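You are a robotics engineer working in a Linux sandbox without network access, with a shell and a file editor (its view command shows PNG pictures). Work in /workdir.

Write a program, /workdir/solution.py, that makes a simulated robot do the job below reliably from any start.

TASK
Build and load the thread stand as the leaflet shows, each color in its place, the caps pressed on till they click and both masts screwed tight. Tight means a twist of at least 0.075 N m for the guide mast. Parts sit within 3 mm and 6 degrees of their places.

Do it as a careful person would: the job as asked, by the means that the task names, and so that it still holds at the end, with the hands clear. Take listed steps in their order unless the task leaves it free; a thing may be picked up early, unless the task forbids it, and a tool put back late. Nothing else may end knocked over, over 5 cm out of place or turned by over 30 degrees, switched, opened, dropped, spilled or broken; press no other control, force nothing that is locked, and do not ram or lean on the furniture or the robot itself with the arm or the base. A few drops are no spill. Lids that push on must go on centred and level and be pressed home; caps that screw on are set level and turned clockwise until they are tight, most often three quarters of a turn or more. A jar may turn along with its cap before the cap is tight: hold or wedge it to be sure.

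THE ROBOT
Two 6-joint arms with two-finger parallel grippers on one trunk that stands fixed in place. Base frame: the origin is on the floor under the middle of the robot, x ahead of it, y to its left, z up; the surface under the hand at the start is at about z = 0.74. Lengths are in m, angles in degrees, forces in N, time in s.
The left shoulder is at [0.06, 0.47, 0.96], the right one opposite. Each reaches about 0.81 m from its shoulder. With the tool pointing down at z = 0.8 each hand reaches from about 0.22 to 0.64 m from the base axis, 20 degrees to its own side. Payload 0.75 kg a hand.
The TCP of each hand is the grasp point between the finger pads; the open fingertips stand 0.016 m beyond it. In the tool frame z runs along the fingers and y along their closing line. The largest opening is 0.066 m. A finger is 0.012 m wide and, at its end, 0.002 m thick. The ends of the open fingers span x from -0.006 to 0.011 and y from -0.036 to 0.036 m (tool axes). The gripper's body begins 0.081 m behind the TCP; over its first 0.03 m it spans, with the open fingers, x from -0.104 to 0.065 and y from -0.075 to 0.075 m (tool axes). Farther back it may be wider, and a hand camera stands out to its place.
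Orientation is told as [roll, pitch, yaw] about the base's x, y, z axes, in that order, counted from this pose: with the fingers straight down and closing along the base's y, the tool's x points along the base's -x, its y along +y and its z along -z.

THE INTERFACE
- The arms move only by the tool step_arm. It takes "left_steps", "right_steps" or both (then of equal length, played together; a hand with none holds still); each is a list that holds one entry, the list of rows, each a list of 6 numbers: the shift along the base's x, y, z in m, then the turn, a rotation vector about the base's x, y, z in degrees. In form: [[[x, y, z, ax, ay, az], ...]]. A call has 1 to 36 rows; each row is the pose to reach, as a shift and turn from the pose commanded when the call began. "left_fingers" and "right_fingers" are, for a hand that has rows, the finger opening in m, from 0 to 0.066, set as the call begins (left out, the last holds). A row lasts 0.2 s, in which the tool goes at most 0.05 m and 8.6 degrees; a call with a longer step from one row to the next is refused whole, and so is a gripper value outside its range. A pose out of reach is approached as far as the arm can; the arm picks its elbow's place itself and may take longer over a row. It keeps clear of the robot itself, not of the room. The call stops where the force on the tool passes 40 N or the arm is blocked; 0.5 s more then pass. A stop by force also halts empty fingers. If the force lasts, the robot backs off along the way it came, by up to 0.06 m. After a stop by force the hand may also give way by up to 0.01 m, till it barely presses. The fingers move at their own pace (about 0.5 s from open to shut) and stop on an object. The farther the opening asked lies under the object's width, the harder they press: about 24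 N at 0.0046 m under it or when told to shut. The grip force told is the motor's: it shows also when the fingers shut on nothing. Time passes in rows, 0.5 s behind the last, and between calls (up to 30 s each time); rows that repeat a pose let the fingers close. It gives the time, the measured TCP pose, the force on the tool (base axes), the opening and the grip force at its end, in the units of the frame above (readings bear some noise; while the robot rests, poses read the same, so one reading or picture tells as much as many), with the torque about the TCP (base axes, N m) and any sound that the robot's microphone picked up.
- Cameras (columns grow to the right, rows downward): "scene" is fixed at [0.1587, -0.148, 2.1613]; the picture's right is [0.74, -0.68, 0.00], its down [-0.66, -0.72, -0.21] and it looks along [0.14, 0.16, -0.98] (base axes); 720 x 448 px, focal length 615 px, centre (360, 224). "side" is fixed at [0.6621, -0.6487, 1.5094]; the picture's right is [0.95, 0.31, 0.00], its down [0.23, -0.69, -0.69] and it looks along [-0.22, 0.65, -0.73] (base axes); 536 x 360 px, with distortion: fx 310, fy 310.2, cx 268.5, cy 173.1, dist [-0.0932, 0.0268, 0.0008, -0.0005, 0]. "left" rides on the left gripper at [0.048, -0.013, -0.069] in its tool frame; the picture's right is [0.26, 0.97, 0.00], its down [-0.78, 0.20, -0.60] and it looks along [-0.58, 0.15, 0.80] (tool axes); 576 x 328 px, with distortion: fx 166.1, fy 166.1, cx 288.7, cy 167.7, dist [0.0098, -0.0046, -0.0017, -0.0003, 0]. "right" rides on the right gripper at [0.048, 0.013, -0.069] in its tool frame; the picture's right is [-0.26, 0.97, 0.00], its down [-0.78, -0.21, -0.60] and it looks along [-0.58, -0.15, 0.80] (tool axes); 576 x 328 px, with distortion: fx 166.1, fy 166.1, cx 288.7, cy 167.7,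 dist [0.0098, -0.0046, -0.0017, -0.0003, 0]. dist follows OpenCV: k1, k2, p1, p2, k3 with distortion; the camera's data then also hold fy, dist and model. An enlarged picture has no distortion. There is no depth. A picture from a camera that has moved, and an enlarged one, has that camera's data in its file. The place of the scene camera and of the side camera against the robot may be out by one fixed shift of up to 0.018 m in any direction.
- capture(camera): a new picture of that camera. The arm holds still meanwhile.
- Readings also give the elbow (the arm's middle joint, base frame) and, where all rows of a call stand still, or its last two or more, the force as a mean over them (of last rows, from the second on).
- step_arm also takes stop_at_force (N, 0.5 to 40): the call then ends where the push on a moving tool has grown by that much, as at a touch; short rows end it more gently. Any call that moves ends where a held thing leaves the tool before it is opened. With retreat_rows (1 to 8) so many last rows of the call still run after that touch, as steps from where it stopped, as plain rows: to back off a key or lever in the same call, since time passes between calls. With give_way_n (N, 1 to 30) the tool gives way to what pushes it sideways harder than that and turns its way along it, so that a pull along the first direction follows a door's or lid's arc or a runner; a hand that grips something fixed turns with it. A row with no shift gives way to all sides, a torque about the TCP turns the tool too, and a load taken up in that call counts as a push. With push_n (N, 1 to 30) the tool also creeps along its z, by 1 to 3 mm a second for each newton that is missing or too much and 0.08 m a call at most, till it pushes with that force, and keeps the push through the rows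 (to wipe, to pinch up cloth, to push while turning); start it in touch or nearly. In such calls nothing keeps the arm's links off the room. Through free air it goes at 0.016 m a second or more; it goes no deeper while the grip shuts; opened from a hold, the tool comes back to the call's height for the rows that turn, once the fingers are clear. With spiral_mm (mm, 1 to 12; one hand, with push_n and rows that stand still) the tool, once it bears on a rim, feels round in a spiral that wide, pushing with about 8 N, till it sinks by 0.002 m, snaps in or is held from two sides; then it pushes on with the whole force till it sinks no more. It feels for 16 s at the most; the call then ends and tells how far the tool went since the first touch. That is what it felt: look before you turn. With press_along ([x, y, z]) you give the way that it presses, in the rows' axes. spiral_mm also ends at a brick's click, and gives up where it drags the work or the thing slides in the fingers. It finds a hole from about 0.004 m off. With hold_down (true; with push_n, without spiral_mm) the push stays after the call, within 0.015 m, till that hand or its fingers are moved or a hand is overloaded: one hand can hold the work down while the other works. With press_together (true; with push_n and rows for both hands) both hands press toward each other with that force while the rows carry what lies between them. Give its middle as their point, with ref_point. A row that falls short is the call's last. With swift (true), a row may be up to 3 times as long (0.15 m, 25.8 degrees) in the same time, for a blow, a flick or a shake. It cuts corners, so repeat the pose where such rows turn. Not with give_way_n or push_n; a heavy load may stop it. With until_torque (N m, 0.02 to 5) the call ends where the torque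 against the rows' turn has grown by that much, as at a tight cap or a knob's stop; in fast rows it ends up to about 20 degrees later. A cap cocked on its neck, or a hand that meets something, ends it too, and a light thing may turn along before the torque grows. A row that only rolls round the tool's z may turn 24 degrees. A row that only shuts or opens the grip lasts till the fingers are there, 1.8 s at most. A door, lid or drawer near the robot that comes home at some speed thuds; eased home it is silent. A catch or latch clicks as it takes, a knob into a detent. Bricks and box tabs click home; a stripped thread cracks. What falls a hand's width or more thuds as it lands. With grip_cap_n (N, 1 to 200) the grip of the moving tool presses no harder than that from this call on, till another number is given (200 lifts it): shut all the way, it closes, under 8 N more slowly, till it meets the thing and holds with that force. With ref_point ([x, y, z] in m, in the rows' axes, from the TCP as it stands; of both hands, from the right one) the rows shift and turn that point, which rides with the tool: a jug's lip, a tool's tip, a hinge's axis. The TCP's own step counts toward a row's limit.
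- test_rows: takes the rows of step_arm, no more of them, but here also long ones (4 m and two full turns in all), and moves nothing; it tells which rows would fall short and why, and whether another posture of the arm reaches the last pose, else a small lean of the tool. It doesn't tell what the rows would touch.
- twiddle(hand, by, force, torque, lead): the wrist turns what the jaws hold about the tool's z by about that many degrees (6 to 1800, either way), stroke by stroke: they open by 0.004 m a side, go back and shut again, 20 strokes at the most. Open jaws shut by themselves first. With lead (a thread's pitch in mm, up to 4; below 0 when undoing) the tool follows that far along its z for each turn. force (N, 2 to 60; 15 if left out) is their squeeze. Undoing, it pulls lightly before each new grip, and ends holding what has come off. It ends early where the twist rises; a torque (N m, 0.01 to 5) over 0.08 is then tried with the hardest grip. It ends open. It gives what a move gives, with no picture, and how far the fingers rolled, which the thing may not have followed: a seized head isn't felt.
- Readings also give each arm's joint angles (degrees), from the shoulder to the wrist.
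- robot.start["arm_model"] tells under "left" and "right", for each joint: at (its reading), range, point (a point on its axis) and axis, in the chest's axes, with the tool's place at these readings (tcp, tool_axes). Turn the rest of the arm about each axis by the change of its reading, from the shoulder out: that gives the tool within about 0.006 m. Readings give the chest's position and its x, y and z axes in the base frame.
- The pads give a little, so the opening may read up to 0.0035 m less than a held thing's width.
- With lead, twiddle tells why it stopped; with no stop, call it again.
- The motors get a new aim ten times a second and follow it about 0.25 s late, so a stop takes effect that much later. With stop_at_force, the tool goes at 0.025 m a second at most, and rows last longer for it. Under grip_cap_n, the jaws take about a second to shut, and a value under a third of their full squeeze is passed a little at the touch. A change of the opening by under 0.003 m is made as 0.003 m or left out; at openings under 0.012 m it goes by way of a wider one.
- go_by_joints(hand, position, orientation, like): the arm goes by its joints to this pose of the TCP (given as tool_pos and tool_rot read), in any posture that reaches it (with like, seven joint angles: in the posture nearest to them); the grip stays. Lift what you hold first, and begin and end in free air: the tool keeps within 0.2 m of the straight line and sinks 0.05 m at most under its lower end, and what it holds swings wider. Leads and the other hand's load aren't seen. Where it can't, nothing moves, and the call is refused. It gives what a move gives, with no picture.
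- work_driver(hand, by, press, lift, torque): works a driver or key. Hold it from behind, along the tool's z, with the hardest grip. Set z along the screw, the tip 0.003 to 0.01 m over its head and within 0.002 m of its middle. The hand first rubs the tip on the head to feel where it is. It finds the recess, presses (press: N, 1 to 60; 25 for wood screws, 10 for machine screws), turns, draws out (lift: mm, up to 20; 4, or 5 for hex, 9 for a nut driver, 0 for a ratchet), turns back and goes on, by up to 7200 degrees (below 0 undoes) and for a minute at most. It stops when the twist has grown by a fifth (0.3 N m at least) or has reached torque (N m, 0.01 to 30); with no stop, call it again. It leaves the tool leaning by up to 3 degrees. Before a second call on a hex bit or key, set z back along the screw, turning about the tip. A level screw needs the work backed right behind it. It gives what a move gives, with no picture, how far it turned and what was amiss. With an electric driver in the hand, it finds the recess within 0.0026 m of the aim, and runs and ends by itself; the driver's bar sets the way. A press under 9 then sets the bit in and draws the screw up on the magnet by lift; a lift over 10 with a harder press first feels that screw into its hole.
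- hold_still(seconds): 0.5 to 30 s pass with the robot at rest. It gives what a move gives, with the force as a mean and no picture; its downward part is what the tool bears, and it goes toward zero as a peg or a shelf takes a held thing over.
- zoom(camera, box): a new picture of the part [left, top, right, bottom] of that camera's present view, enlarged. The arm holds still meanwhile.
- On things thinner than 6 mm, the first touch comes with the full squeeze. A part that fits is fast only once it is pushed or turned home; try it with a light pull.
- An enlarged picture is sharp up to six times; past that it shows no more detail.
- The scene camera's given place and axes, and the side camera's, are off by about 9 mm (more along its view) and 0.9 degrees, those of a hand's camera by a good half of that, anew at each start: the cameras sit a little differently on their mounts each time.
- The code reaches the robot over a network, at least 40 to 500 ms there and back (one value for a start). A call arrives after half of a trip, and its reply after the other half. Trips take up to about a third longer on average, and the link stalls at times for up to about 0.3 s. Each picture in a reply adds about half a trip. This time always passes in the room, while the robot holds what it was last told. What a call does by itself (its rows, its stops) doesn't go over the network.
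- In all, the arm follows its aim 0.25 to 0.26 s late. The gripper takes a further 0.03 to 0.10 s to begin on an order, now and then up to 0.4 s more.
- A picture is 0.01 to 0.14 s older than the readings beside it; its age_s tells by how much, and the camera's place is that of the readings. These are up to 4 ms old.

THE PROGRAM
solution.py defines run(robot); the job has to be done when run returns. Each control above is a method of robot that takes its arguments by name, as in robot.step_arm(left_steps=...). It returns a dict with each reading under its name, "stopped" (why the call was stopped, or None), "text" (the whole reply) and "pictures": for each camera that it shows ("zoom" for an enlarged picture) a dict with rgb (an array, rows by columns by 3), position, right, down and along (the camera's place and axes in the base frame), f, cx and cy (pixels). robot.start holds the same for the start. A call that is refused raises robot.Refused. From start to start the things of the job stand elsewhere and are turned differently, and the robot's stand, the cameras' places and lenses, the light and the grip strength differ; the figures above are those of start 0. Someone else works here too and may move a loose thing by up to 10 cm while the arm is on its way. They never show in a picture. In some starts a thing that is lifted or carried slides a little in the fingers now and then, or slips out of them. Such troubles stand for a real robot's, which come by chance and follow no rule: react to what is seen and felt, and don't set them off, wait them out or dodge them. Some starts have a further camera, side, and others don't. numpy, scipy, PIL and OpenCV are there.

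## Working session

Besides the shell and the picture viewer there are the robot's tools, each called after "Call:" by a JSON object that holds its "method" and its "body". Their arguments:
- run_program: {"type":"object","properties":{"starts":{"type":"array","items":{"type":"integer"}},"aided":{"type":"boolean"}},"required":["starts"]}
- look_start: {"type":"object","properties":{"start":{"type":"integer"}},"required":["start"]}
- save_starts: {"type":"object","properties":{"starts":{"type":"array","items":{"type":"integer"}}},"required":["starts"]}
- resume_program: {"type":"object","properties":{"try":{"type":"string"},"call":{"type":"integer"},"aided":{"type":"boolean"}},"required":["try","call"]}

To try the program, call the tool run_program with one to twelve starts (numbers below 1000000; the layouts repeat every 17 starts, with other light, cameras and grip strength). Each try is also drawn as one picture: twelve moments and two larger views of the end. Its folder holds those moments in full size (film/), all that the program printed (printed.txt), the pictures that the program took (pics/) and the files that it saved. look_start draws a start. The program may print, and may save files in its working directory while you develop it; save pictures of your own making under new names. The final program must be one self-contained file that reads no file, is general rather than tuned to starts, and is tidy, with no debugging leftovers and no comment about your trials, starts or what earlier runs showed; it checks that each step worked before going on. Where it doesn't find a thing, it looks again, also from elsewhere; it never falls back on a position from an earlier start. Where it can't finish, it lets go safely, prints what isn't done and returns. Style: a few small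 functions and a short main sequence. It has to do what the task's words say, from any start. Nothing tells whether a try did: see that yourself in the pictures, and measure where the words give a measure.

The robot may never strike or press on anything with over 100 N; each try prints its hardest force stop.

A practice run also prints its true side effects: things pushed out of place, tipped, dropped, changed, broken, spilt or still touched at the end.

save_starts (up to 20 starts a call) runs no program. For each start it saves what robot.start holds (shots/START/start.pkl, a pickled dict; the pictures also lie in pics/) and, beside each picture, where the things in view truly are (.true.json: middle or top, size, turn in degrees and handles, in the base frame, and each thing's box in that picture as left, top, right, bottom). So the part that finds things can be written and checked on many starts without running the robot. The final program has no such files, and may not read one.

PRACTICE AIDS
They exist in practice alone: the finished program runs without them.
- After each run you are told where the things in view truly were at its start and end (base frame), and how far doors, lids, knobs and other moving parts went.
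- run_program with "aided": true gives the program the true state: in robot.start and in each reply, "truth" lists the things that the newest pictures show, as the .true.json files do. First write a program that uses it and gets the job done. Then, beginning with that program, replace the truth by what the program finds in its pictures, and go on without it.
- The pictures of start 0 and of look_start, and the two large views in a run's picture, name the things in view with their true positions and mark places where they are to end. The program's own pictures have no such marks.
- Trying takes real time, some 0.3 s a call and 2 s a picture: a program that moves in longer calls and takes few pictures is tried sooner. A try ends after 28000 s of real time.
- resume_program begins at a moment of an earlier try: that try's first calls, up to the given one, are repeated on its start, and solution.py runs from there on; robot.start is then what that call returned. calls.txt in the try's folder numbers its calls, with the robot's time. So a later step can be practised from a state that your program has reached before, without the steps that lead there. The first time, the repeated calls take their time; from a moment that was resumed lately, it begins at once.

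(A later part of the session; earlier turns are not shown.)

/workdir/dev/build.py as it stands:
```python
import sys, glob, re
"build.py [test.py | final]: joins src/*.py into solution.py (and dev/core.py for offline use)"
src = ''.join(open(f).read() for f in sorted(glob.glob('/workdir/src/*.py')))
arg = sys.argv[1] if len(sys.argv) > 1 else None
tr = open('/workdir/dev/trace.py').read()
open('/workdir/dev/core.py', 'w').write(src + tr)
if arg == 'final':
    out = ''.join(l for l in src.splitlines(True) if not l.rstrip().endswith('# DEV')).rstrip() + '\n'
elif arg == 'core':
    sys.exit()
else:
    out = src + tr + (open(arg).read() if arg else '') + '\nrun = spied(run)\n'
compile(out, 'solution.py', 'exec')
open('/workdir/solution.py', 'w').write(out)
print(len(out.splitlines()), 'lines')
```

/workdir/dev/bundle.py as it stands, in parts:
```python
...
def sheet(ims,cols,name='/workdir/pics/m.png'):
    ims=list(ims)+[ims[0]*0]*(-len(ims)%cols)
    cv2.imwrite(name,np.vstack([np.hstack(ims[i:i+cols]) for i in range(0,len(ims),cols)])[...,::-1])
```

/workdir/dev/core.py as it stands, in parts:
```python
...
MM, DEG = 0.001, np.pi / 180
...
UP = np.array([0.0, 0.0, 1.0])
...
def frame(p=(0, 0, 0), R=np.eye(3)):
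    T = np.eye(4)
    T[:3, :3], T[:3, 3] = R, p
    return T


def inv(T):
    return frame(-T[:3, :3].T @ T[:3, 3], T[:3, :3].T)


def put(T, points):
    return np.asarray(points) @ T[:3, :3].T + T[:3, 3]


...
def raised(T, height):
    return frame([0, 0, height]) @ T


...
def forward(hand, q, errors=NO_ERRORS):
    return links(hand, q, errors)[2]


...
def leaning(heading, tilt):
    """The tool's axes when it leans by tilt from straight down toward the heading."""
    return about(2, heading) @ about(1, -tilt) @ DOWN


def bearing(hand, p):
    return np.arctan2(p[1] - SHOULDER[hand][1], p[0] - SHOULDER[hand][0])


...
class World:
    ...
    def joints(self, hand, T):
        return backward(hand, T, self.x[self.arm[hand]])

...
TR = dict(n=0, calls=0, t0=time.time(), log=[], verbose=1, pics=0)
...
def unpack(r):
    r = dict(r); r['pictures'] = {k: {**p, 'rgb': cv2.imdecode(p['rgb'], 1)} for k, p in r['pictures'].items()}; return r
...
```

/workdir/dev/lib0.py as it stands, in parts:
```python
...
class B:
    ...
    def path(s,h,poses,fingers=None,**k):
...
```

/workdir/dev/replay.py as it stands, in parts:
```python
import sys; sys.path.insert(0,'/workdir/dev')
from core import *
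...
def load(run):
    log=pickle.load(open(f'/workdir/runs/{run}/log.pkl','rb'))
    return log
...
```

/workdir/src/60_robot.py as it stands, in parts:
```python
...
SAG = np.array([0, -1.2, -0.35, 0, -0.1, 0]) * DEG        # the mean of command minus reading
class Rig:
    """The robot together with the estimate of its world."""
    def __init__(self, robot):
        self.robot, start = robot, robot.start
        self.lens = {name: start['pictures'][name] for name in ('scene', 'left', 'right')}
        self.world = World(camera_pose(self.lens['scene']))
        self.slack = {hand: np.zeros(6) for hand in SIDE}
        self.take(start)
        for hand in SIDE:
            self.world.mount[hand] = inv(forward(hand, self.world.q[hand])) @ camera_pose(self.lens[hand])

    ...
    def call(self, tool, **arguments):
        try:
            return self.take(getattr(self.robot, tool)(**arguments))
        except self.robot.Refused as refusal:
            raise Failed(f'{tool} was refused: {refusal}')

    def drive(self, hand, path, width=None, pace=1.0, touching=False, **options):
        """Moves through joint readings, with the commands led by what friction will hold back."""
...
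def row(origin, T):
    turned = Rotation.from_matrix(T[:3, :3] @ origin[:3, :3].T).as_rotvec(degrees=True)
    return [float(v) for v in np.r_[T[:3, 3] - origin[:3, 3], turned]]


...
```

```bash
cd /workdir; sed -n '9,200p' runs/017_start28/printed.txt | cut -c1-150; cat dev/mont.py; ls runs/017_start28/pics | tail -22
```

```text
== #18 cone pin right tilt 30 cost 1.3 plan 1.9s
   drive #19 r t54 slack [-0.92  0.2   0.49  3.13 -0.59 -3.22] err [-0.75 -0.9   0.89  2.93 -0.34 -3.02] F [-7.9 -3.5 2.0] w 25.9 
   see 9 right cone_pin f420 n88 share 0.78 sur 1.1 d[-2.2 1.5 -1.2] r[0.3 -0.2 -0.0]
   drive #21 r t57 slack [ 0.    1.07  0.51  0.5  -0.25 -0.48] err [ 0.17 -0.03  0.11  0.3  -0.   -0.28] F [1.3 0.6 4.0] w 25.9 
   see 10 right cone_pin f401 n99 share 0.85 sur 0.5 d[0.0 0.4 -0.2] r[0.1 -0.0 0.0]
   drive #23 r t58 slack [ 0.18  0.96  0.17 -0.72 -0.    0.94] err [ 0.01 -0.14 -0.23 -0.92  0.25  1.14] F [-0.1 -1.0 2.5] w 25.9 
   settle r [-0.51  0.27 -1.37] [-0.02 -0.2  -0.2 ]
#24 grip cone pin 6.5 29.5
   drive #25 r t62 slack [ 0.19 -1.13  0.01  0.01 -0.17  0.18] err [ 0.02 -0.03  0.41  0.21 -0.42 -0.02] F [-0.8 -0.3 -6.4] w 6.7 
   see 11 right cone_pin f358 n87 share 0.73 sur 1.0 d[-0.6 -1.5 0.2] r[-0.9 -0.1 -0.0]
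#26 held [-1.28 -0.52  1.83] [ -0.81   0.45 -70.05] 6.7
   drive #27 r t65 slack [ 0.32  1.1  -0.79 -1.25  0.77  1.07] err [ 0.15 -0.   -1.19 -1.05  1.02  0.87] F [-1.6 -1.0 2.9] w 6.7 
   see 12 right cone_pin f282 n67 share 0.79 sur 0.9 d[0.1 0.4 -0.5] r[-0.5 0.2 0.0]
   see 13 right base f282 n137 share 0.78 sur 0.7 d[0.3 0.1 -0.5] r[-0.0 -0.0 -0.0]
   drive #29 r t67 slack [ 0.1   1.04  0.67  0.29 -0.52 -0.17] err [-0.07 -0.06  0.27  0.49 -0.27 -0.37] F [0.7 -1.3 3.0] w 6.7 
   see 14 right cone_pin f282 n64 share 0.65 sur 0.8 d[0.0 0.1 -0.2] r[-0.4 0.2 0.0]
   see 15 right base f282 n139 share 0.82 sur 0.4 d[0.0 -0.0 -0.0] r[0.0 -0.0 -0.0]
   drive #31 r t69 slack [ 0.35  1.13  0.43 -0.53 -0.23  0.38] err [ 0.18  0.03  0.03 -0.33  0.02  0.18] F [2.5 2.8 4.2] w 6.7 
   settle r [ 0.93 -0.42  0.55] [-0.11 -0.06  0.23]
   drive #32 r t70 slack [ 0.22  1.1   0.25 -0.41 -0.03  0.34] err [ 0.05 -0.   -0.15 -0.21  0.22  0.14] F [1.7 2.8 3.6] w 6.7 
   settle r [-0.09  0.08 -0.64] [-0.12 -0.05  0.06]
   drive #34 r t72 slack [ 0.13  1.46  0.38 -0.12 -0.11  0.31] err [-0.04  0.36 -0.02  0.08  0.14  0.11] F [0.7 1.9 6.8] w 6.7 
entry [ 1.41  1.51 -3.86] [0.7, 1.9, 6.8] 0
   drive #36 r t74 slack [-0.03 -1.78 -0.21 -0.14  0.21  0.16] err [ 0.14 -0.68  0.19 -0.34 -0.04  0.36] F [1.0 0.4 -6.5] w 6.7 
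   see 16 right cone_pin f282 n64 share 0.65 sur 1.4 d[-0.3 0.4 -0.3] r[-0.3 0.5 0.0]
   see 17 right base f282 n144 share 0.83 sur 0.9 d[-0.1 -0.2 0.4] r[-0.0 -0.0 -0.0]
   drive #38 r t76 slack [ 0.12  1.14 -0.11 -0.37  0.25  0.75] err [-0.05  0.04 -0.51 -0.17  0.5   0.55] F [5.0 3.8 2.7] w 6.7 
   settle r [-1.27 -0.14 -2.04] [-0.16 -0.01 -0.48]
   drive #39 r t77 slack [ 0.13  1.37  0.45 -0.15 -0.53 -0.23] err [-0.04  0.27  0.05  0.05 -0.28 -0.43] F [2.4 1.5 3.9] w 6.7 
   settle r [-0.31  0.36  2.87] [ 0.03 -0.05  0.37]
   drive #40 r t79 slack [ 0.17  1.34  0.12 -0.22  0.13  0.28] err [ 0.    0.24 -0.28 -0.02  0.38  0.08] F [2.0 1.7 3.8] w 6.7 
   settle r [0.41 0.53 1.45] [-0.06 -0.33 -0.06]
   drive #41 r t80 slack [ 0.18  1.33  0.61 -0.27 -0.35  0.34] err [ 0.01  0.23  0.21 -0.07 -0.1   0.14] F [2.0 0.4 6.8] w 6.7 
   settle r [1.14 1.22 3.75] [-0.05 -0.33 -0.06]
   drive #42 r t82 slack [ 0.16  1.19 -0.06  0.01  0.34 -0.1 ] err [-0.01  0.09 -0.46  0.21  0.59 -0.3 ] F [2.3 0.7 3.5] w 6.7 
   settle r [ 0.12 -0.1  -0.92] [ 0.05 -0.24  0.1 ]
   drive #44 r t84 slack [ 0.12  1.36  0.61 -0.08 -0.57  0.25] err [-0.05  0.26  0.21  0.12 -0.32  0.05] F [-4.1 -4.2 6.7] w 6.7 
entry [ 1.    0.58 -4.2 ] [-4.1, -4.2, 6.7] 0
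   drive #46 r t85 slack [-0.03 -1.91 -0.1  -0.24  0.12  0.03] err [ 0.14 -0.81  0.3  -0.44 -0.13  0.23] F [-1.4 0.3 -6.7] w 6.7 
   see 18 right cone_pin f282 n65 share 0.67 sur 0.8 d[0.0 0.4 -0.4] r[-0.1 0.2 0.0]
   see 19 right base f282 n146 share 0.83 sur 1.1 d[0.4 -0.2 0.5] r[-0.0 -0.0 -0.0]
   drive #48 r t87 slack [ 0.15  1.09 -0.34 -0.27  0.34  0.47] err [-0.02 -0.01 -0.74 -0.07  0.59  0.27] F [5.4 5.0 1.4] w 6.7 
   settle r [-1.84 -1.34 -3.97] [-0.08  0.17 -0.27]
   drive #49 r t89 slack [ 0.14  1.28  0.93 -0.36 -0.92  0.59] err [-0.03  0.18  0.53 -0.16 -0.67  0.39] F [-0.1 0.2 3.4] w 6.7 
   settle r [0.51 0.95 4.31] [-0.05 -0.04 -0.25]
   drive #50 r t90 slack [ 0.11  1.31  0.66 -0.11 -0.58 -0.06] err [-0.06  0.21  0.26  0.09 -0.33 -0.26] F [2.2 3.0 5.1] w 6.7 
   settle r [0.34 1.   3.53] [ 0.04 -0.15  0.16]
   drive #51 r t92 slack [ 0.34  1.06  0.37 -0.84  0.02  0.73] err [ 0.17 -0.04 -0.03 -0.64  0.27  0.53] F [1.2 2.2 4.4] w 6.7 
   settle r [ 0.62  0.48 -0.22] [-0.3  -0.15  0.14]
   drive #52 r t94 slack [ 0.15  1.11 -0.17  0.27  0.31 -0.22] err [-0.02  0.01 -0.57  0.47  0.56 -0.42] F [3.0 1.9 2.3] w 6.7 
   settle r [-0.06 -1.4  -2.51] [ 0.21 -0.05 -0.01]
   drive #53 r t96 slack [ 0.13  1.08  0.92 -0.33 -0.8   0.39] err [-0.04 -0.02  0.52 -0.13 -0.55  0.19] F [1.2 1.6 5.0] w 6.7 
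   settle r [0.25 0.91 2.24] [-0.04  0.06 -0.09]
   drive #54 r t97 slack [ 0.08  1.06  0.44 -0.04 -0.23  0.25] err [-0.09 -0.04  0.04  0.16  0.02  0.05] F [1.5 1.7 4.3] w 6.7 
   settle r [-0.07  0.41 -0.03] [ 0.05 -0.04 -0.26]
   drive #56 r t99 slack [ 0.17  1.41  0.31 -0.37  0.05  0.43] err [ 0.    0.31 -0.09 -0.17  0.3   0.23] F [1.7 0.8 6.9] w 6.7 
entry [ 1.05  1.65 -4.63] [1.7, 0.8, 6.9] 0
   drive #58 r t100 slack [ 0.04 -1.36 -0.85 -0.48  1.08  0.28] err [ 0.21 -0.26 -0.45 -0.68  0.83  0.48] F [1.1 2.4 -5.8] w 6.7 
   see 20 right cone_pin f283 n63 share 0.61 sur 0.7 d[-0.1 -0.1 0.2] r[-0.4 0.3 0.0]
   see 21 right base f283 n144 share 0.85 sur 0.6 d[-0.3 -0.1 0.0] r[0.0 0.0 -0.0]
   drive #60 r t102 slack [ 0.3   1.04  0.31 -0.88 -0.49  0.76] err [ 0.13 -0.06 -0.09 -0.68 -0.24  0.56] F [4.1 4.4 2.4] w 6.7 
   settle r [-1.57 -1.26 -1.86] [-0.26  0.45  0.1 ]
   drive #61 r t104 slack [ 0.02  1.14  0.29  0.44  0.01 -0.31] err [-0.15  0.04 -0.11  0.64  0.26 -0.51] F [2.6 3.0 3.9] w 6.7 
   settle r [0.43 0.6  0.4 ] [ 0.23 -0.25 -0.15]
   drive #62 r t106 slack [ 0.07  1.14  0.73  0.06 -0.6   0.06] err [-0.1   0.04  0.33  0.26 -0.35 -0.14] F [2.4 2.9 2.1] w 6.7 
   settle r [0.39 0.7  2.08] [ 0.12 -0.05 -0.14]
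   drive #63 r t107 slack [ 0.15  1.14  0.31 -0.13 -0.15  0.11] err [-0.02  0.04 -0.09  0.07  0.1  -0.09] F [3.0 3.3 3.4] w 6.7 
   settle r [-0.02  0.01  0.07] [ 0.02 -0.05  0.02]
   drive #65 r t109 slack [ 0.19  1.54  0.23 -0.41 -0.13  0.51] err [ 0.02  0.44 -0.17 -0.21  0.12  0.31] F [1.7 1.4 5.9] w 6.7 
entry [ 0.54  0.86 -4.13] [1.7, 1.4, 5.9] 0
   drive #67 r t111 slack [ 0.1  -1.41 -0.33 -0.8   0.53  0.58] err [ 0.27 -0.31  0.07 -1.    0.28  0.78] F [2.9 4.1 -6.1] w 6.7 
   see 22 right cone_pin f282 n64 share 0.64 sur 0.5 d[-0.0 -0.1 -0.3] r[-0.2 0.0 -0.0]
   see 23 right base f282 n140 share 0.83 sur 0.8 d[0.3 -0.0 0.3] r[0.0 -0.0 -0.0]
   drive #69 r t113 slack [ 0.17  2.12  0.62 -0.41 -0.64  0.42] err [-0.    1.02  0.22 -0.21 -0.39  0.22] F [1.3 -0.8 9.4] w 6.7 
end [2.14 2.79 9.11] [1.3, -0.8, 9.4] 0
   drive #70 r t114 slack [ 0.01  1.13  0.29  0.64 -0.04 -0.5 ] err [-0.16  0.03 -0.11  0.84  0.21 -0.7 ] F [5.3 4.9 4.6] w 6.7 
   drive #72 r t117 slack [ 0.21 -1.15 -0.12 -0.63 -0.01  0.59] err [ 0.04 -0.05  0.28 -0.83 -0.26  0.79] F [-1.1 -0.5 -5.9] w 25.6 
   see 24 right cone_pin f443 n106 share 0.63 sur 2.8 d[2.0 -1.1 -2.5] r[0.1 -0.4 0.0]
   see 25 right base f172 n101 share 0.79 sur 1.0 d[0.2 0.6 0.4] r[0.1 -0.0 -0.0]
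now cone pin [36.34  0.7  12.87] [-0.95 -0.38]
== #74 cone pin right tilt 10 cost 0.6 plan 2.0s
   drive #75 r t123 slack [ 0.08  2.05  0.35  0.24 -0.16 -0.27] err [ 0.25  0.95 -0.05  0.04  0.09 -0.07] F [2.1 0.5 4.8] w 25.6 
   see 26 right cone_pin f643 n117 share 0.85 sur 0.7 d[-0.9 0.5 -0.5] r[0.1 -0.3 -0.0]
   drive #77 r t125 slack [ 0.13  1.04  0.54  0.16 -0.32  0.13] err [-0.04 -0.06  0.14 -0.04 -0.07  0.33] F [1.7 0.3 4.7] w 25.6 
   see 27 right cone_pin f567 n135 share 0.84 sur 0.6 d[-0.0 0.2 -0.2] r[-0.1 0.1 0.0]
   drive #79 r t127 slack [ 0.22  0.89  0.75  0.17 -0.65 -0.05] err [ 0.05 -0.21  0.35 -0.03 -0.4   0.15] F [1.5 0.7 4.5] w 25.6 
   settle r [ 0.56  0.05 -0.18] [-0.08  0.25 -0.08]
#80 grip cone pin 6.7 29.5
   drive #81 r t130 slack [ 0.11 -0.99 -0.31  0.28 -0.2  -0.32] err [-0.06  0.11  0.09  0.48 -0.45 -0.52] F [-0.7 -0.6 -6.6] w 6.7 
   see 28 right cone_pin f486 n109 share 0.81 sur 0.7 d[-0.5 0.5 -0.5] r[0.1 0.5 0.0]
#82 held [-0.85 -0.15 -0.15] [ -0.12   0.29 -40.17] 6.7
   drive #83 r t134 slack [ 0.26  0.84  0.18 -0.49  0.01  0.58] err [ 0.09 -0.26 -0.22 -0.29  0.26  0.38] F [3.2 1.5 4.1] w 6.7 
   see 29 right cone_pin f350 n79 share 0.75 sur 0.1 d[0.0 0.0 -0.0] r[0.0 -0.0 0.0]
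   see 30 right base f350 n140 share 0.76 sur 1.3 d[-0.2 -0.4 -1.0] r[0.0 0.0 0.1]
   drive #85 r t136 slack [ 0.22  1.04  0.33 -0.32 -0.08  0.11] err [ 0.05 -0.06 -0.07 -0.12  0.17 -0.09] F [3.0 2.0 3.1] w 6.7 
   see 31 right cone_pin f354 n82 share 0.59 sur 0.3 d[-0.1 -0.1 0.1] r[-0.0 -0.0 -0.0]
   see 32 right base f354 n111 share 0.81 sur 1.1 d[-0.1 0.5 0.2] r[0.1 0.1 0.0]
   drive #87 r t138 slack [ 0.08  1.17 -0.07  0.17  0.26 -0.21] err [-0.09  0.07 -0.47 -0.03  0.51 -0.01] F [-2.0 -2.0 2.6] w 6.7 
   settle r [-0.79  0.79 -1.65] [-0.05 -0.12 -0.07]
   drive #88 r t139 slack [ 0.18  1.    0.58  0.17 -0.61 -0.24] err [ 0.01 -0.1   0.18 -0.03 -0.36 -0.04] F [1.1 0.1 1.9] w 6.7 
   settle r [-0.85 -0.62 -0.27] [-0.03  0.28  0.05]
   drive #89 r t141 slack [ 0.28  0.91 -0.1   0.    0.15  0.06] err [ 0.11 -0.19 -0.5  -0.2   0.4   0.26] F [-11.4 -10.9 -0.7] w 6.7 
   settle r [-1.12 -1.4  -4.59] [-0.17  0.29 -0.07]
   drive #90 r t143 slack [ 0.14  0.97  0.91  0.32 -0.51 -0.43] err [-0.03 -0.13  0.51  0.12 -0.26 -0.23] F [5.3 4.9 2.5] w 6.7 
   settle r [1.14 0.79 1.34] [ 0.1  -0.12  0.15]
   drive #91 r t144 slack [0.22 1.01 0.11 0.08 0.03 0.15] err [ 0.05 -0.09 -0.29 -0.12  0.28  0.35] F [4.9 3.8 2.5] w 6.7 
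   settle r [-0.47 -0.5  -2.44] [-0.1   0.1  -0.26]
   drive #92 r t146 slack [ 0.08  1.24  0.75  0.36 -0.61 -0.61] err [-0.09  0.14  0.35  0.16 -0.36 -0.41] F [3.6 3.4 3.3] w 6.7 
   settle r [0.36 0.8  3.13] [ 0.13 -0.12  0.25]
   drive #93 r t147 slack [ 0.16  1.17  0.3  -0.07 -0.2  -0.05] err [-0.01  0.07 -0.1  -0.27  0.05  0.15] F [5.0 4.3 3.2] w 6.7 
   settle r [-1.03  0.95  0.11] [-0.26 -0.01 -0.07]
   drive #94 r t149 slack [ 0.25  1.15  0.81  0.49 -0.6  -0.3 ] err [ 0.08  0.05  0.41  0.29 -0.35 -0.1 ] F [3.3 3.0 2.9] w 6.7 
   settle r [ 2.12 -1.01  2.65] [ 0.28 -0.11  0.06]
   drive #96 r t151 slack [ 0.14  1.4   0.75 -0.12 -0.43 -0.01] err [-0.03  0.3   0.35 -0.32 -0.18  0.19] F [2.0 1.2 6.9] w 6.7 
entry [ 2.72  2.13 -3.  ] [2.0, 1.2, 6.9] 0
   drive #98 r t152 slack [-0.03 -1.4  -0.66  0.1   0.42  0.03] err [ 0.14 -0.3  -0.26 -0.1   0.17  0.23] F [-0.8 0.7 -6.0] w 6.7 
   see 33 right cone_pin f361 n83 share 0.58 sur 1.1 d[-0.0 -0.4 0.2] r[-0.4 0.1 -0.0]
   see 34 right base f361 n96 share 0.84 sur 1.0 d[-0.1 -0.4 0.5] r[-0.0 0.1 -0.0]
   drive #100 r t154 slack [ 0.18  1.34  0.42 -0.32 -0.2   0.16] err [ 0.01  0.24  0.02 -0.52  0.05  0.36] F [4.0 4.9 3.3] w 6.7 
   settle r [-0.58  2.5   2.67] [-0.48 -0.31 -0.15]
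   drive #101 r t156 slack [ 0.16  1.22  0.3   0.4  -0.16 -0.36] err [-0.01  0.12 -0.1   0.2   0.09 -0.16] F [2.3 2.8 3.3] w 6.7 
   settle r [ 0.73 -0.41  0.77] [ 0.18 -0.12  0.07]
   drive #102 r t158 slack [ 0.1   1.2   0.46  0.17 -0.1  -0.21] err [-0.07  0.1   0.06 -0.03  0.15 -0.01] F [3.4 1.6 3.6] w 6.7 
   settle r [0.56 1.62 1.51] [-0.04 -0.32 -0.04]
   drive #103 r t159 slack [ 0.24  0.96  0.63  0.16 -0.62 -0.19] err [ 0.07 -0.14  0.23 -0.04 -0.37  0.01] F [2.5 2.6 4.3] w 6.7 
   settle r [-0.36 -1.   -0.38] [-0.03  0.28  0.07]
   drive #104 r t161 slack [ 0.11  0.96  0.29  0.27 -0.08 -0.25] err [-0.06 -0.14 -0.11  0.07  0.17 -0.05] F [4.4 2.3 3.4] w 6.7 
   settle r [-0.43 -0.03 -2.01] [ 0.05  0.09 -0.04]
   drive #105 r t162 slack [ 0.14  0.87  0.15  0.37  0.04 -0.26] err [-0.03 -0.23 -0.25  0.17  0.29 -0.06] F [5.5 4.5 2.1] w 6.7 
   settle r [-0.35 -0.95 -3.58] [ 0.15  0.19 -0.04]
   drive #106 r t164 slack [ 0.21  1.03  0.12  0.02 -0.19 -0.05] err [ 0.04 -0.07 -0.28 -0.18  0.06  0.15] F [7.1 4.5 2.8] w 6.7 
   settle r [-1.49 -0.8  -2.29] [-0.16  0.29 -0.04]
   drive #107 r t166 slack [ 0.16  1.07  1.1   0.38 -0.8  -0.27] err [-0.01 -0.03  0.7   0.18 -0.55 -0.07] F [5.8 4.0 2.9] w 6.7 
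   settle r [1.54 0.38 3.36] [ 0.16 -0.11 -0.02]
   drive #109 r t167 slack [ 0.17  1.7   0.07  0.1  -0.08 -0.04] err [ 0.    0.6  -0.33 -0.1   0.17  0.16] F [-1.0 -2.1 3.6] w 6.7 
entry [ 1.9   1.07 -3.61] [-1.0, -2.1, 3.6] 0
   drive #111 r t169 slack [-0.1  -0.91 -0.73  0.13  0.7  -0.06] err [ 0.07  0.19 -0.33 -0.07  0.45  0.14] F [-0.5 -0.9 -5.2] w 6.7 
   see 35 right cone_pin f347 n80 share 0.57 sur 0.6 d[-0.2 -0.3 0.2] r[-0.1 -0.0 -0.0]
   see 36 right base f347 n120 share 0.78 sur 0.8 d[-0.0 -0.2 0.2] r[0.1 -0.0 0.1]
   drive #113 r t171 slack [ 0.14  1.26  0.54 -0.04 -0.32 -0.21] err [-0.03  0.16  0.14 -0.24 -0.07 -0.01] F [3.5 2.7 3.5] w 6.7 
   settle r [-0.21  1.81  2.37] [-0.23 -0.22  0.07]
   drive #114 r t172 slack [ 0.21  1.29  0.09  0.04 -0.01 -0.16] err [ 0.04  0.19 -0.31 -0.16  0.24  0.04] F [3.1 2.3 4.3] w 6.7 
   settle r [-0.25  0.2   0.31] [-0.14 -0.12  0.06]
   drive #116 r t174 slack [ 0.23  0.98  0.91  0.05 -0.67  0.32] err [ 0.06 -0.12  0.51 -0.15 -0.42  0.52] F [0.3 -1.0 3.3] w 6.7 
entry [ 0.44  0.25 -6.59] [0.3, -1.0, 3.3] 0
   drive #118 r t176 slack [ 0.24  1.16  0.74 -0.14 -0.56  0.74] err [ 0.07  0.06  0.34 -0.19 -0.31  0.54] F [3.1 2.4 9.2] w 6.7 
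end [ 0.67  0.64 -0.59] [3.1, 2.4, 9.2] 0
   drive #119 r t177 slack [ 0.18  1.1   0.41 -0.14 -0.27  0.22] err [ 0.01  0.    0.01 -0.   -0.02  0.02] F [-4.3 -2.7 5.8] w 6.7 
   drive #121 r t180 slack [ 0.17 -1.07  0.05 -0.33  0.17  0.32] err [ 0.    0.03  0.45 -0.19 -0.08  0.12] F [12.1 9.3 -2.0] w 25.6 
   see 37 right cone_pin f719 n154 share 0.76 sur 2.6 d[0.1 0.6 3.3] r[-0.1 -0.0 -0.0]
   see 38 right base f261 n156 share 0.86 sur 1.0 d[-0.1 -0.2 -0.7] r[-0.0 0.0 0.0]
now cone pin [ 34.54 -70.15   6.48] [0.32 0.28]
   drive #124 r t186 slack [ 1.25  0.73  1.05 -0.43 -0.54  1.1 ] err [ 1.08  1.83  0.65 -0.23 -0.79  0.9 ] F [0.5 7.5 3.3] w 25.6 
real time 167 s, cpu 20 s, calls 124
import sys
from PIL import Image
# mont.py out cols scale files...
out,cols,scale=sys.argv[1],int(sys.argv[2]),float(sys.argv[3])
ims=[Image.open(f).convert('RGB') for f in sys.argv[4:]]
ims=[i.resize((int(i.width*scale),int(i.height*scale)),Image.LANCZOS) for i in ims]
w=max(i.width for i in ims);h=max(i.height for i in ims)
rows=(len(ims)+cols-1)//cols
M=Image.new('RGB',(w*cols,h*rows))
for k,i in enumerate(ims): M.paste(i,((k%cols)*w,(k//cols)*h))
M.save(out)
105_zoom.json
105_zoom.png
116_zoom.json
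116_zoom.png
118_zoom.json
118_zoom.png
120_zoom.json
120_zoom.png
131_zoom.json
131_zoom.png
133_zoom.json
133_zoom.png
135_zoom.json
135_zoom.png
138_zoom.json
138_zoom.png
141_zoom.json
141_zoom.png
146_zoom.json
146_zoom.png
147_zoom.json
147_zoom.png
```

```bash
cd /workdir; cat > dev/pics.py <<'E'
import sys; sys.path.insert(0,'/workdir/dev')
from bundle import *
"pics.py run cols scale call numbers..."
log=[l for l in load(sys.argv[1]) if l[0]!='note']; ims=[]
for n in map(int,sys.argv[4:]):
    p=unpack(log[n][2])['pictures']
    if not p: print(n,log[n][0],'no picture'); continue
    im=np.ascontiguousarray(list(p.values())[0]['rgb']); im=cv2.resize(im,(int(576*float(sys.argv[3])),int(328*float(sys.argv[3]))))
    cv2.putText(im,str(n),(4,16),0,.55,(0,255,255),1,cv2.LINE_AA); ims.append(im)
sheet(ims,int(sys.argv[2]))
E
python3 dev/pics.py 017_start28 3 1 33 35 43 45 64 66 108 110 115 117 26 28
```

```text
(no output)
```

View /workdir/pics/m.png

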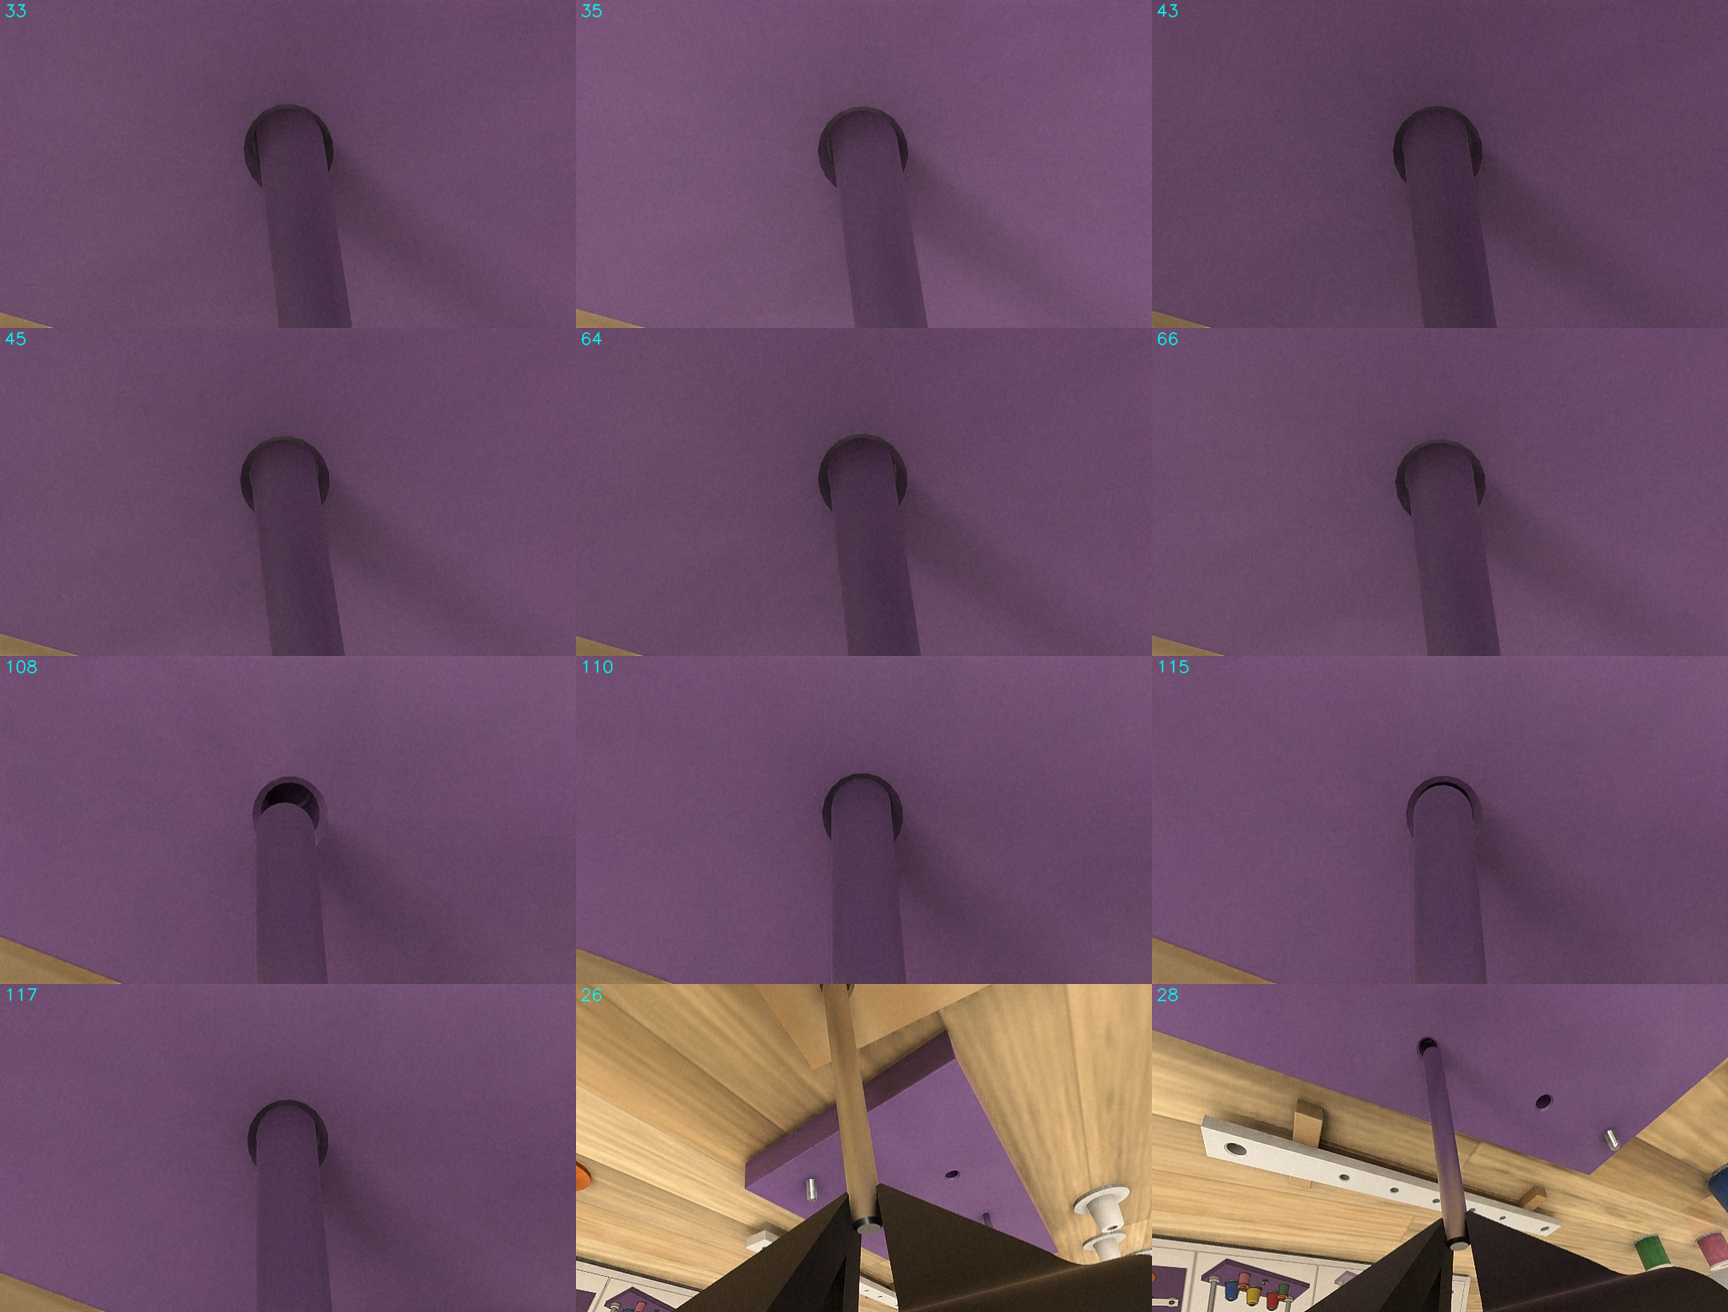

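```bash
cd /workdir; r=runs/017_start28; python3 dev/mont.py pics/m.png 3 1 $r/see_0009.jpg $r/see_0010.jpg $r/see_0011.jpg $r/see_0012.jpg $r/see_0014.jpg $r/see_0022.jpg $r/see_0024.jpg $r/see_0028.jpg $r/see_0035.jpg
```

```text
(no output)
```

View /workdir/pics/m.png

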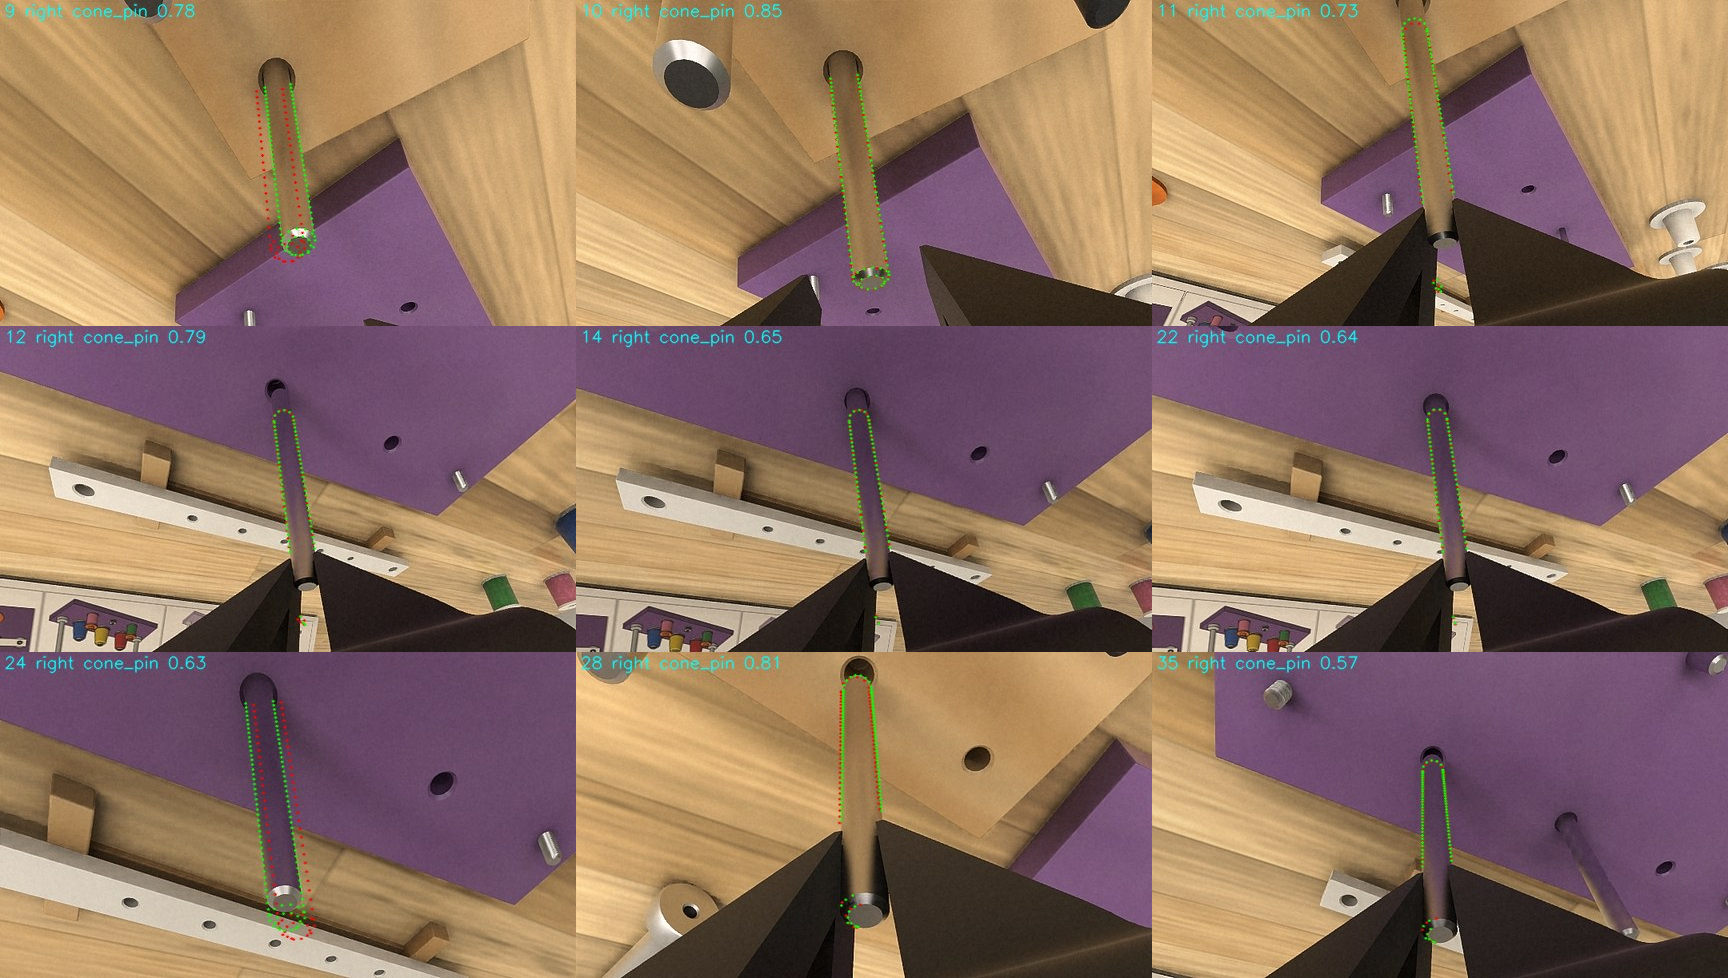

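```bash
cd /workdir; cat > dev/t_jit.py <<'E'
def run(robot):
    TR['verbose']=0
    rig=Rig(robot); w=rig.world; h='left'
    p=np.array([.52,0.,.86]); T=frame(p,leaning(bearing(h,p)+.2,30*DEG))
    rig.drive(h,[w.joints(h,T)]); print(w.q[h]/DEG)
    tip=put(inv(T),p-.05*UP); q0=w.q[h].copy()
    way=np.sign(q0-w.joints(h,raised(T,.01)))
    c0=q0+SAG; amp=np.array([.8,3.2,1.8,1.5,1.5,1.5])*DEG*way
    away=np.array(row(forward(h,c0),forward(h,c0-amp))); print('away',away*[1e3,1e3,1e3,1,1,1])
    def seq(name,inc,n,prof=(1,1,0,0)):
        inc=np.array(inc)*[MM,MM,MM,1,1,1]; out=[]
        for i in range(n):
            rig.call('step_arm',left_steps=[[list(map(float,inc+k*away)) for k in prof]])
            F=forward(h,w.q[h]); out.append(np.r_[(F[:3,3]-T[:3,3])/MM,Rotation.from_matrix(F[:3,:3]@T[:3,:3].T).as_rotvec(degrees=True),(w.q[h]-q0)/DEG])
        print(name); print(np.array(out))
    seq('zero',[0]*6,5)
    seq('x .25',[.25,0,0,0,0,0],10)
    seq('z .25',[0,0,-.25,0,0,0],8)
    seq('rx .12',[0,0,0,.12,0,0],10)
    seq('y 1',[0,1,0,0,0,0],6)
E
python3 dev/build.py dev/t_jit.py
```

```text
958 lines
```

Call:
{"method": "run_program", "body": {"starts": [28], "aided": true}}

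```text
start 28: the program ran to its end; ended at 57 s after 40 calls; force stops 0; side effects: none; picture: runs/018_start28/film.png
truly, at the start (base frame, m): thread stand base middle [0.478, -0.012, 0.759], turned -89.0 degrees; cone pin middle [0.434, -0.219, 0.791], turned -100.0 degrees; cone seat middle [0.313, 0.318, 0.756], turned -86.0 degrees; thread cone middle [0.409, 0.382, 0.775], turned -174.0 degrees; cone pin middle [0.425, -0.268, 0.791], turned -100.0 degrees; cone seat middle [0.356, 0.081, 0.756], turned -49.0 degrees; thread cone middle [0.437, 0.205, 0.775], turned -92.0 degrees; cone pin middle [0.416, -0.317, 0.791], turned -100.0 degrees; cone seat middle [0.356, 0.205, 0.756], turned 122.0 degrees; thread cone middle [0.501, 0.315, 0.775], turned 166.0 degrees; spool pin middle [0.38, -0.234, 0.784], turned -100.0 degrees; thread reel middle [0.626, 0.375, 0.765], turned -17.0 degrees; spool pin middle [0.371, -0.284, 0.784], turned -100.0 degrees; thread reel middle [0.588, 0.483, 0.765], turned 153.0 degrees; wound bobbin middle [0.3, -0.203, 0.746], turned -169.0 degrees; thread guide middle [0.614, 0.035, 0.756], turned -94.0 degrees
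truly, at the end (base frame, m): thread stand base middle [0.478, -0.012, 0.759], turned -89.0 degrees; cone pin middle [0.434, -0.219, 0.791], turned -100.0 degrees; cone seat middle [0.313, 0.318, 0.756], turned -86.0 degrees; thread cone middle [0.409, 0.382, 0.775], turned -174.0 degrees; cone pin middle [0.425, -0.268, 0.791], turned -100.0 degrees; cone seat middle [0.356, 0.081, 0.756], turned -49.0 degrees; thread cone middle [0.437, 0.205, 0.775], turned -92.0 degrees; cone pin middle [0.416, -0.317, 0.791], turned -100.0 degrees; cone seat middle [0.356, 0.205, 0.756], turned 122.0 degrees; thread cone middle [0.501, 0.315, 0.775], turned 166.0 degrees; spool pin middle [0.38, -0.234, 0.784], turned -100.0 degrees; thread reel middle [0.626, 0.375, 0.765], turned -17.0 degrees; spool pin middle [0.371, -0.284, 0.784], turned -100.0 degrees; thread reel middle [0.588, 0.483, 0.765], turned 153.0 degrees; wound bobbin middle [0.3, -0.203, 0.746], turned -169.0 degrees; thread guide middle [0.614, 0.035, 0.756], turned -94.0 degrees
1  0.21  0.41  0.06 -0.79 -0.25  0.05  0.27]
 [ 3.9   1.5   1.1  -0.12 -0.64  0.31  0.3  -0.04 -0.55  0.27 -0.39 -0.21]
 [ 3.9   1.7  -0.4  -0.03 -0.35  0.06  0.41  0.18 -0.78 -0.19 -0.17  0.38]
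 [ 3.9   0.8  -2.9   0.1  -0.31  0.21  0.3   0.63 -1.19  0.04 -0.05  0.03]
 [ 4.1  -0.4  -0.6  -0.05 -0.69  0.16  0.19  0.49 -1.23  0.32 -0.22 -0.15]
 [ 4.8   0.1   0.4  -0.08 -0.43  0.16  0.34  0.56 -1.63 -0.11  0.23  0.23]
 [ 5.8   0.9   1.   -0.14 -0.51  0.26  0.44  0.48 -1.57 -0.07  0.15  0.21]
 [ 6.6   1.    0.    0.08 -0.66  0.31  0.42  0.74 -1.86  0.26  0.26  0.06]
 [ 5.7   0.9  -2.6   0.09 -0.18  0.06  0.5   0.96 -1.92 -0.39  0.36  0.63]]
z .25
[[ 7.2   0.3  -0.8  -0.05 -0.69  0.06  0.48  0.93 -2.04  0.    0.08  0.46]
 [ 6.    0.6  -0.4   0.03 -0.26  0.16  0.48  0.87 -2.15 -0.31  0.6   0.51]
 [ 5.6   1.   -0.4   0.02 -0.74  0.21  0.36  0.5  -1.28  0.33 -0.17  0.  ]
 [ 4.7   1.2  -1.5  -0.15 -0.38  0.11  0.44  0.42 -0.99 -0.23 -0.31  0.35]
 [ 5.1   1.1  -2.1   0.   -0.61  0.16  0.37  0.54 -1.07  0.19 -0.36  0.08]
 [ 6.9   1.6  -0.3  -0.15 -0.38  0.31  0.6   0.69 -1.75 -0.28  0.18  0.4 ]
 [ 5.8   0.7  -1.9  -0.08 -0.43  0.06  0.47  0.76 -1.57 -0.22 -0.07  0.48]
 [ 6.2   0.6  -1.5   0.19 -0.49  0.11  0.42  0.96 -2.06  0.05  0.4   0.37]]
rx .12
[[ 6.    1.1  -1.    0.1  -0.31  0.21  0.48  0.83 -1.95 -0.16  0.47  0.39]
 [ 4.9   0.6  -1.6   0.43 -0.29  0.26  0.29  0.96 -2.15  0.19  0.84  0.09]
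 [ 5.8   0.2  -1.5   0.39 -0.51  0.21  0.3   1.08 -2.33  0.32  0.72  0.1 ]
 [ 6.3   0.2  -2.1   0.54 -0.13  0.16  0.4   1.48 -3.12 -0.09  1.44  0.52]
 [ 6.9   0.5   0.7   0.57 -0.39  0.16  0.4   1.24 -3.13  0.14  1.55  0.48]
 [ 6.3   0.7  -0.8   0.97 -0.42  0.26  0.26  1.4  -3.22  0.6   1.79  0.13]
 [ 5.6   1.4  -0.7   0.63 -0.31  0.26  0.35  0.98 -2.39  0.27  1.19  0.21]
 [ 6.5   0.9  -1.4   1.1  -0.39  0.2   0.28  1.52 -3.37  0.61  1.92  0.24]
 [ 7.7   0.1  -0.7   1.11 -0.52  0.15  0.29  1.82 -4.04  0.65  2.21  0.35]
 [ 7.    1.2   0.    1.18 -0.57  0.    0.31  1.4  -3.37  0.68  1.95  0.49]]
y 1
[[ 6.6   2.6  -1.5   1.06 -0.6   0.16  0.37  1.06 -2.38  0.78  1.22  0.22]
 [ 5.5   2.6   0.2   1.07 -0.73  0.21  0.25  0.69 -1.97  1.04  1.13 -0.07]
 [ 6.5   2.5  -1.2   1.04 -0.47  0.3   0.36  1.12 -2.59  0.72  1.46  0.1 ]
 [ 6.1   4.3  -0.9   1.13 -0.65  0.21  0.41  0.6  -1.62  0.93  0.94  0.11]
 [ 5.8   4.7  -0.9   1.1  -0.39  0.3   0.47  0.58 -1.65  0.68  1.14  0.17]
 [ 6.    6.6  -0.9   1.14 -0.79 -0.14  0.59  0.03 -0.47  0.83  0.21  0.61]]
real time 31 s, cpu 1 s, calls 40
```

```bash
cd /workdir; cat $(ls -d runs/* | tail -1)/printed.txt
```

```text
[-47.72  50.33  54.25   9.5   46.97 -18.16]
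away [ 8.27 -0.18 46.28 -2.9  -1.8   0.04]
zero
[[ 4.6   0.3   0.6  -0.08 -0.43  0.26  0.32  0.48 -1.51 -0.03  0.21  0.07]
 [ 3.9   0.1   0.5  -0.01 -0.48  0.01  0.27  0.38 -1.31 -0.04  0.09  0.29]
 [ 4.    0.4   0.1   0.07 -0.05  0.21  0.34  0.63 -1.85 -0.37  0.74  0.34]
 [ 5.4   1.    1.   -0.14 -0.51  0.26  0.42  0.39 -1.39 -0.04  0.06  0.16]
 [ 4.7   2.4   2.2   0.08 -0.66  0.31  0.38 -0.05 -0.78  0.33 -0.02 -0.06]]
x .25
[[ 4.2   2.2   0.   -0.01 -0.48  0.21  0.4   0.07 -0.62  0.06 -0.27  0.11]
 [ 3.6   2.    0.6  -0.04 -0.21  0.21  0.41  0.06 -0.79 -0.25  0.05  0.27]
 [ 3.9   1.5   1.1  -0.12 -0.64  0.31  0.3  -0.04 -0.55  0.27 -0.39 -0.21]
 [ 3.9   1.7  -0.4  -0.03 -0.35  0.06  0.41  0.18 -0.78 -0.19 -0.17  0.38]
 [ 3.9   0.8  -2.9   0.1  -0.31  0.21  0.3   0.63 -1.19  0.04 -0.05  0.03]
 [ 4.1  -0.4  -0.6  -0.05 -0.69  0.16  0.19  0.49 -1.23  0.32 -0.22 -0.15]
 [ 4.8   0.1   0.4  -0.08 -0.43  0.16  0.34  0.56 -1.63 -0.11  0.23  0.23]
 [ 5.8   0.9   1.   -0.14 -0.51  0.26  0.44  0.48 -1.57 -0.07  0.15  0.21]
 [ 6.6   1.    0.    0.08 -0.66  0.31  0.42  0.74 -1.86  0.26  0.26  0.06]
 [ 5.7   0.9  -2.6   0.09 -0.18  0.06  0.5   0.96 -1.92 -0.39  0.36  0.63]]
z .25
[[ 7.2   0.3  -0.8  -0.05 -0.69  0.06  0.48  0.93 -2.04  0.    0.08  0.46]
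 [ 6.    0.6  -0.4   0.03 -0.26  0.16  0.48  0.87 -2.15 -0.31  0.6   0.51]
 [ 5.6   1.   -0.4   0.02 -0.74  0.21  0.36  0.5  -1.28  0.33 -0.17  0.  ]
 [ 4.7   1.2  -1.5  -0.15 -0.38  0.11  0.44  0.42 -0.99 -0.23 -0.31  0.35]
 [ 5.1   1.1  -2.1   0.   -0.61  0.16  0.37  0.54 -1.07  0.19 -0.36  0.08]
 [ 6.9   1.6  -0.3  -0.15 -0.38  0.31  0.6   0.69 -1.75 -0.28  0.18  0.4 ]
 [ 5.8   0.7  -1.9  -0.08 -0.43  0.06  0.47  0.76 -1.57 -0.22 -0.07  0.48]
 [ 6.2   0.6  -1.5   0.19 -0.49  0.11  0.42  0.96 -2.06  0.05  0.4   0.37]]
rx .12
[[ 6.    1.1  -1.    0.1  -0.31  0.21  0.48  0.83 -1.95 -0.16  0.47  0.39]
 [ 4.9   0.6  -1.6   0.43 -0.29  0.26  0.29  0.96 -2.15  0.19  0.84  0.09]
 [ 5.8   0.2  -1.5   0.39 -0.51  0.21  0.3   1.08 -2.33  0.32  0.72  0.1 ]
 [ 6.3   0.2  -2.1   0.54 -0.13  0.16  0.4   1.48 -3.12 -0.09  1.44  0.52]
 [ 6.9   0.5   0.7   0.57 -0.39  0.16  0.4   1.24 -3.13  0.14  1.55  0.48]
 [ 6.3   0.7  -0.8   0.97 -0.42  0.26  0.26  1.4  -3.22  0.6   1.79  0.13]
 [ 5.6   1.4  -0.7   0.63 -0.31  0.26  0.35  0.98 -2.39  0.27  1.19  0.21]
 [ 6.5   0.9  -1.4   1.1  -0.39  0.2   0.28  1.52 -3.37  0.61  1.92  0.24]
 [ 7.7   0.1  -0.7   1.11 -0.52  0.15  0.29  1.82 -4.04  0.65  2.21  0.35]
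 [ 7.    1.2   0.    1.18 -0.57  0.    0.31  1.4  -3.37  0.68  1.95  0.49]]
y 1
[[ 6.6   2.6  -1.5   1.06 -0.6   0.16  0.37  1.06 -2.38  0.78  1.22  0.22]
 [ 5.5   2.6   0.2   1.07 -0.73  0.21  0.25  0.69 -1.97  1.04  1.13 -0.07]
 [ 6.5   2.5  -1.2   1.04 -0.47  0.3   0.36  1.12 -2.59  0.72  1.46  0.1 ]
 [ 6.1   4.3  -0.9   1.13 -0.65  0.21  0.41  0.6  -1.62  0.93  0.94  0.11]
 [ 5.8   4.7  -0.9   1.1  -0.39  0.3   0.47  0.58 -1.65  0.68  1.14  0.17]
 [ 6.    6.6  -0.9   1.14 -0.79 -0.14  0.59  0.03 -0.47  0.83  0.21  0.61]]
real time 31 s, cpu 1 s, calls 40
```

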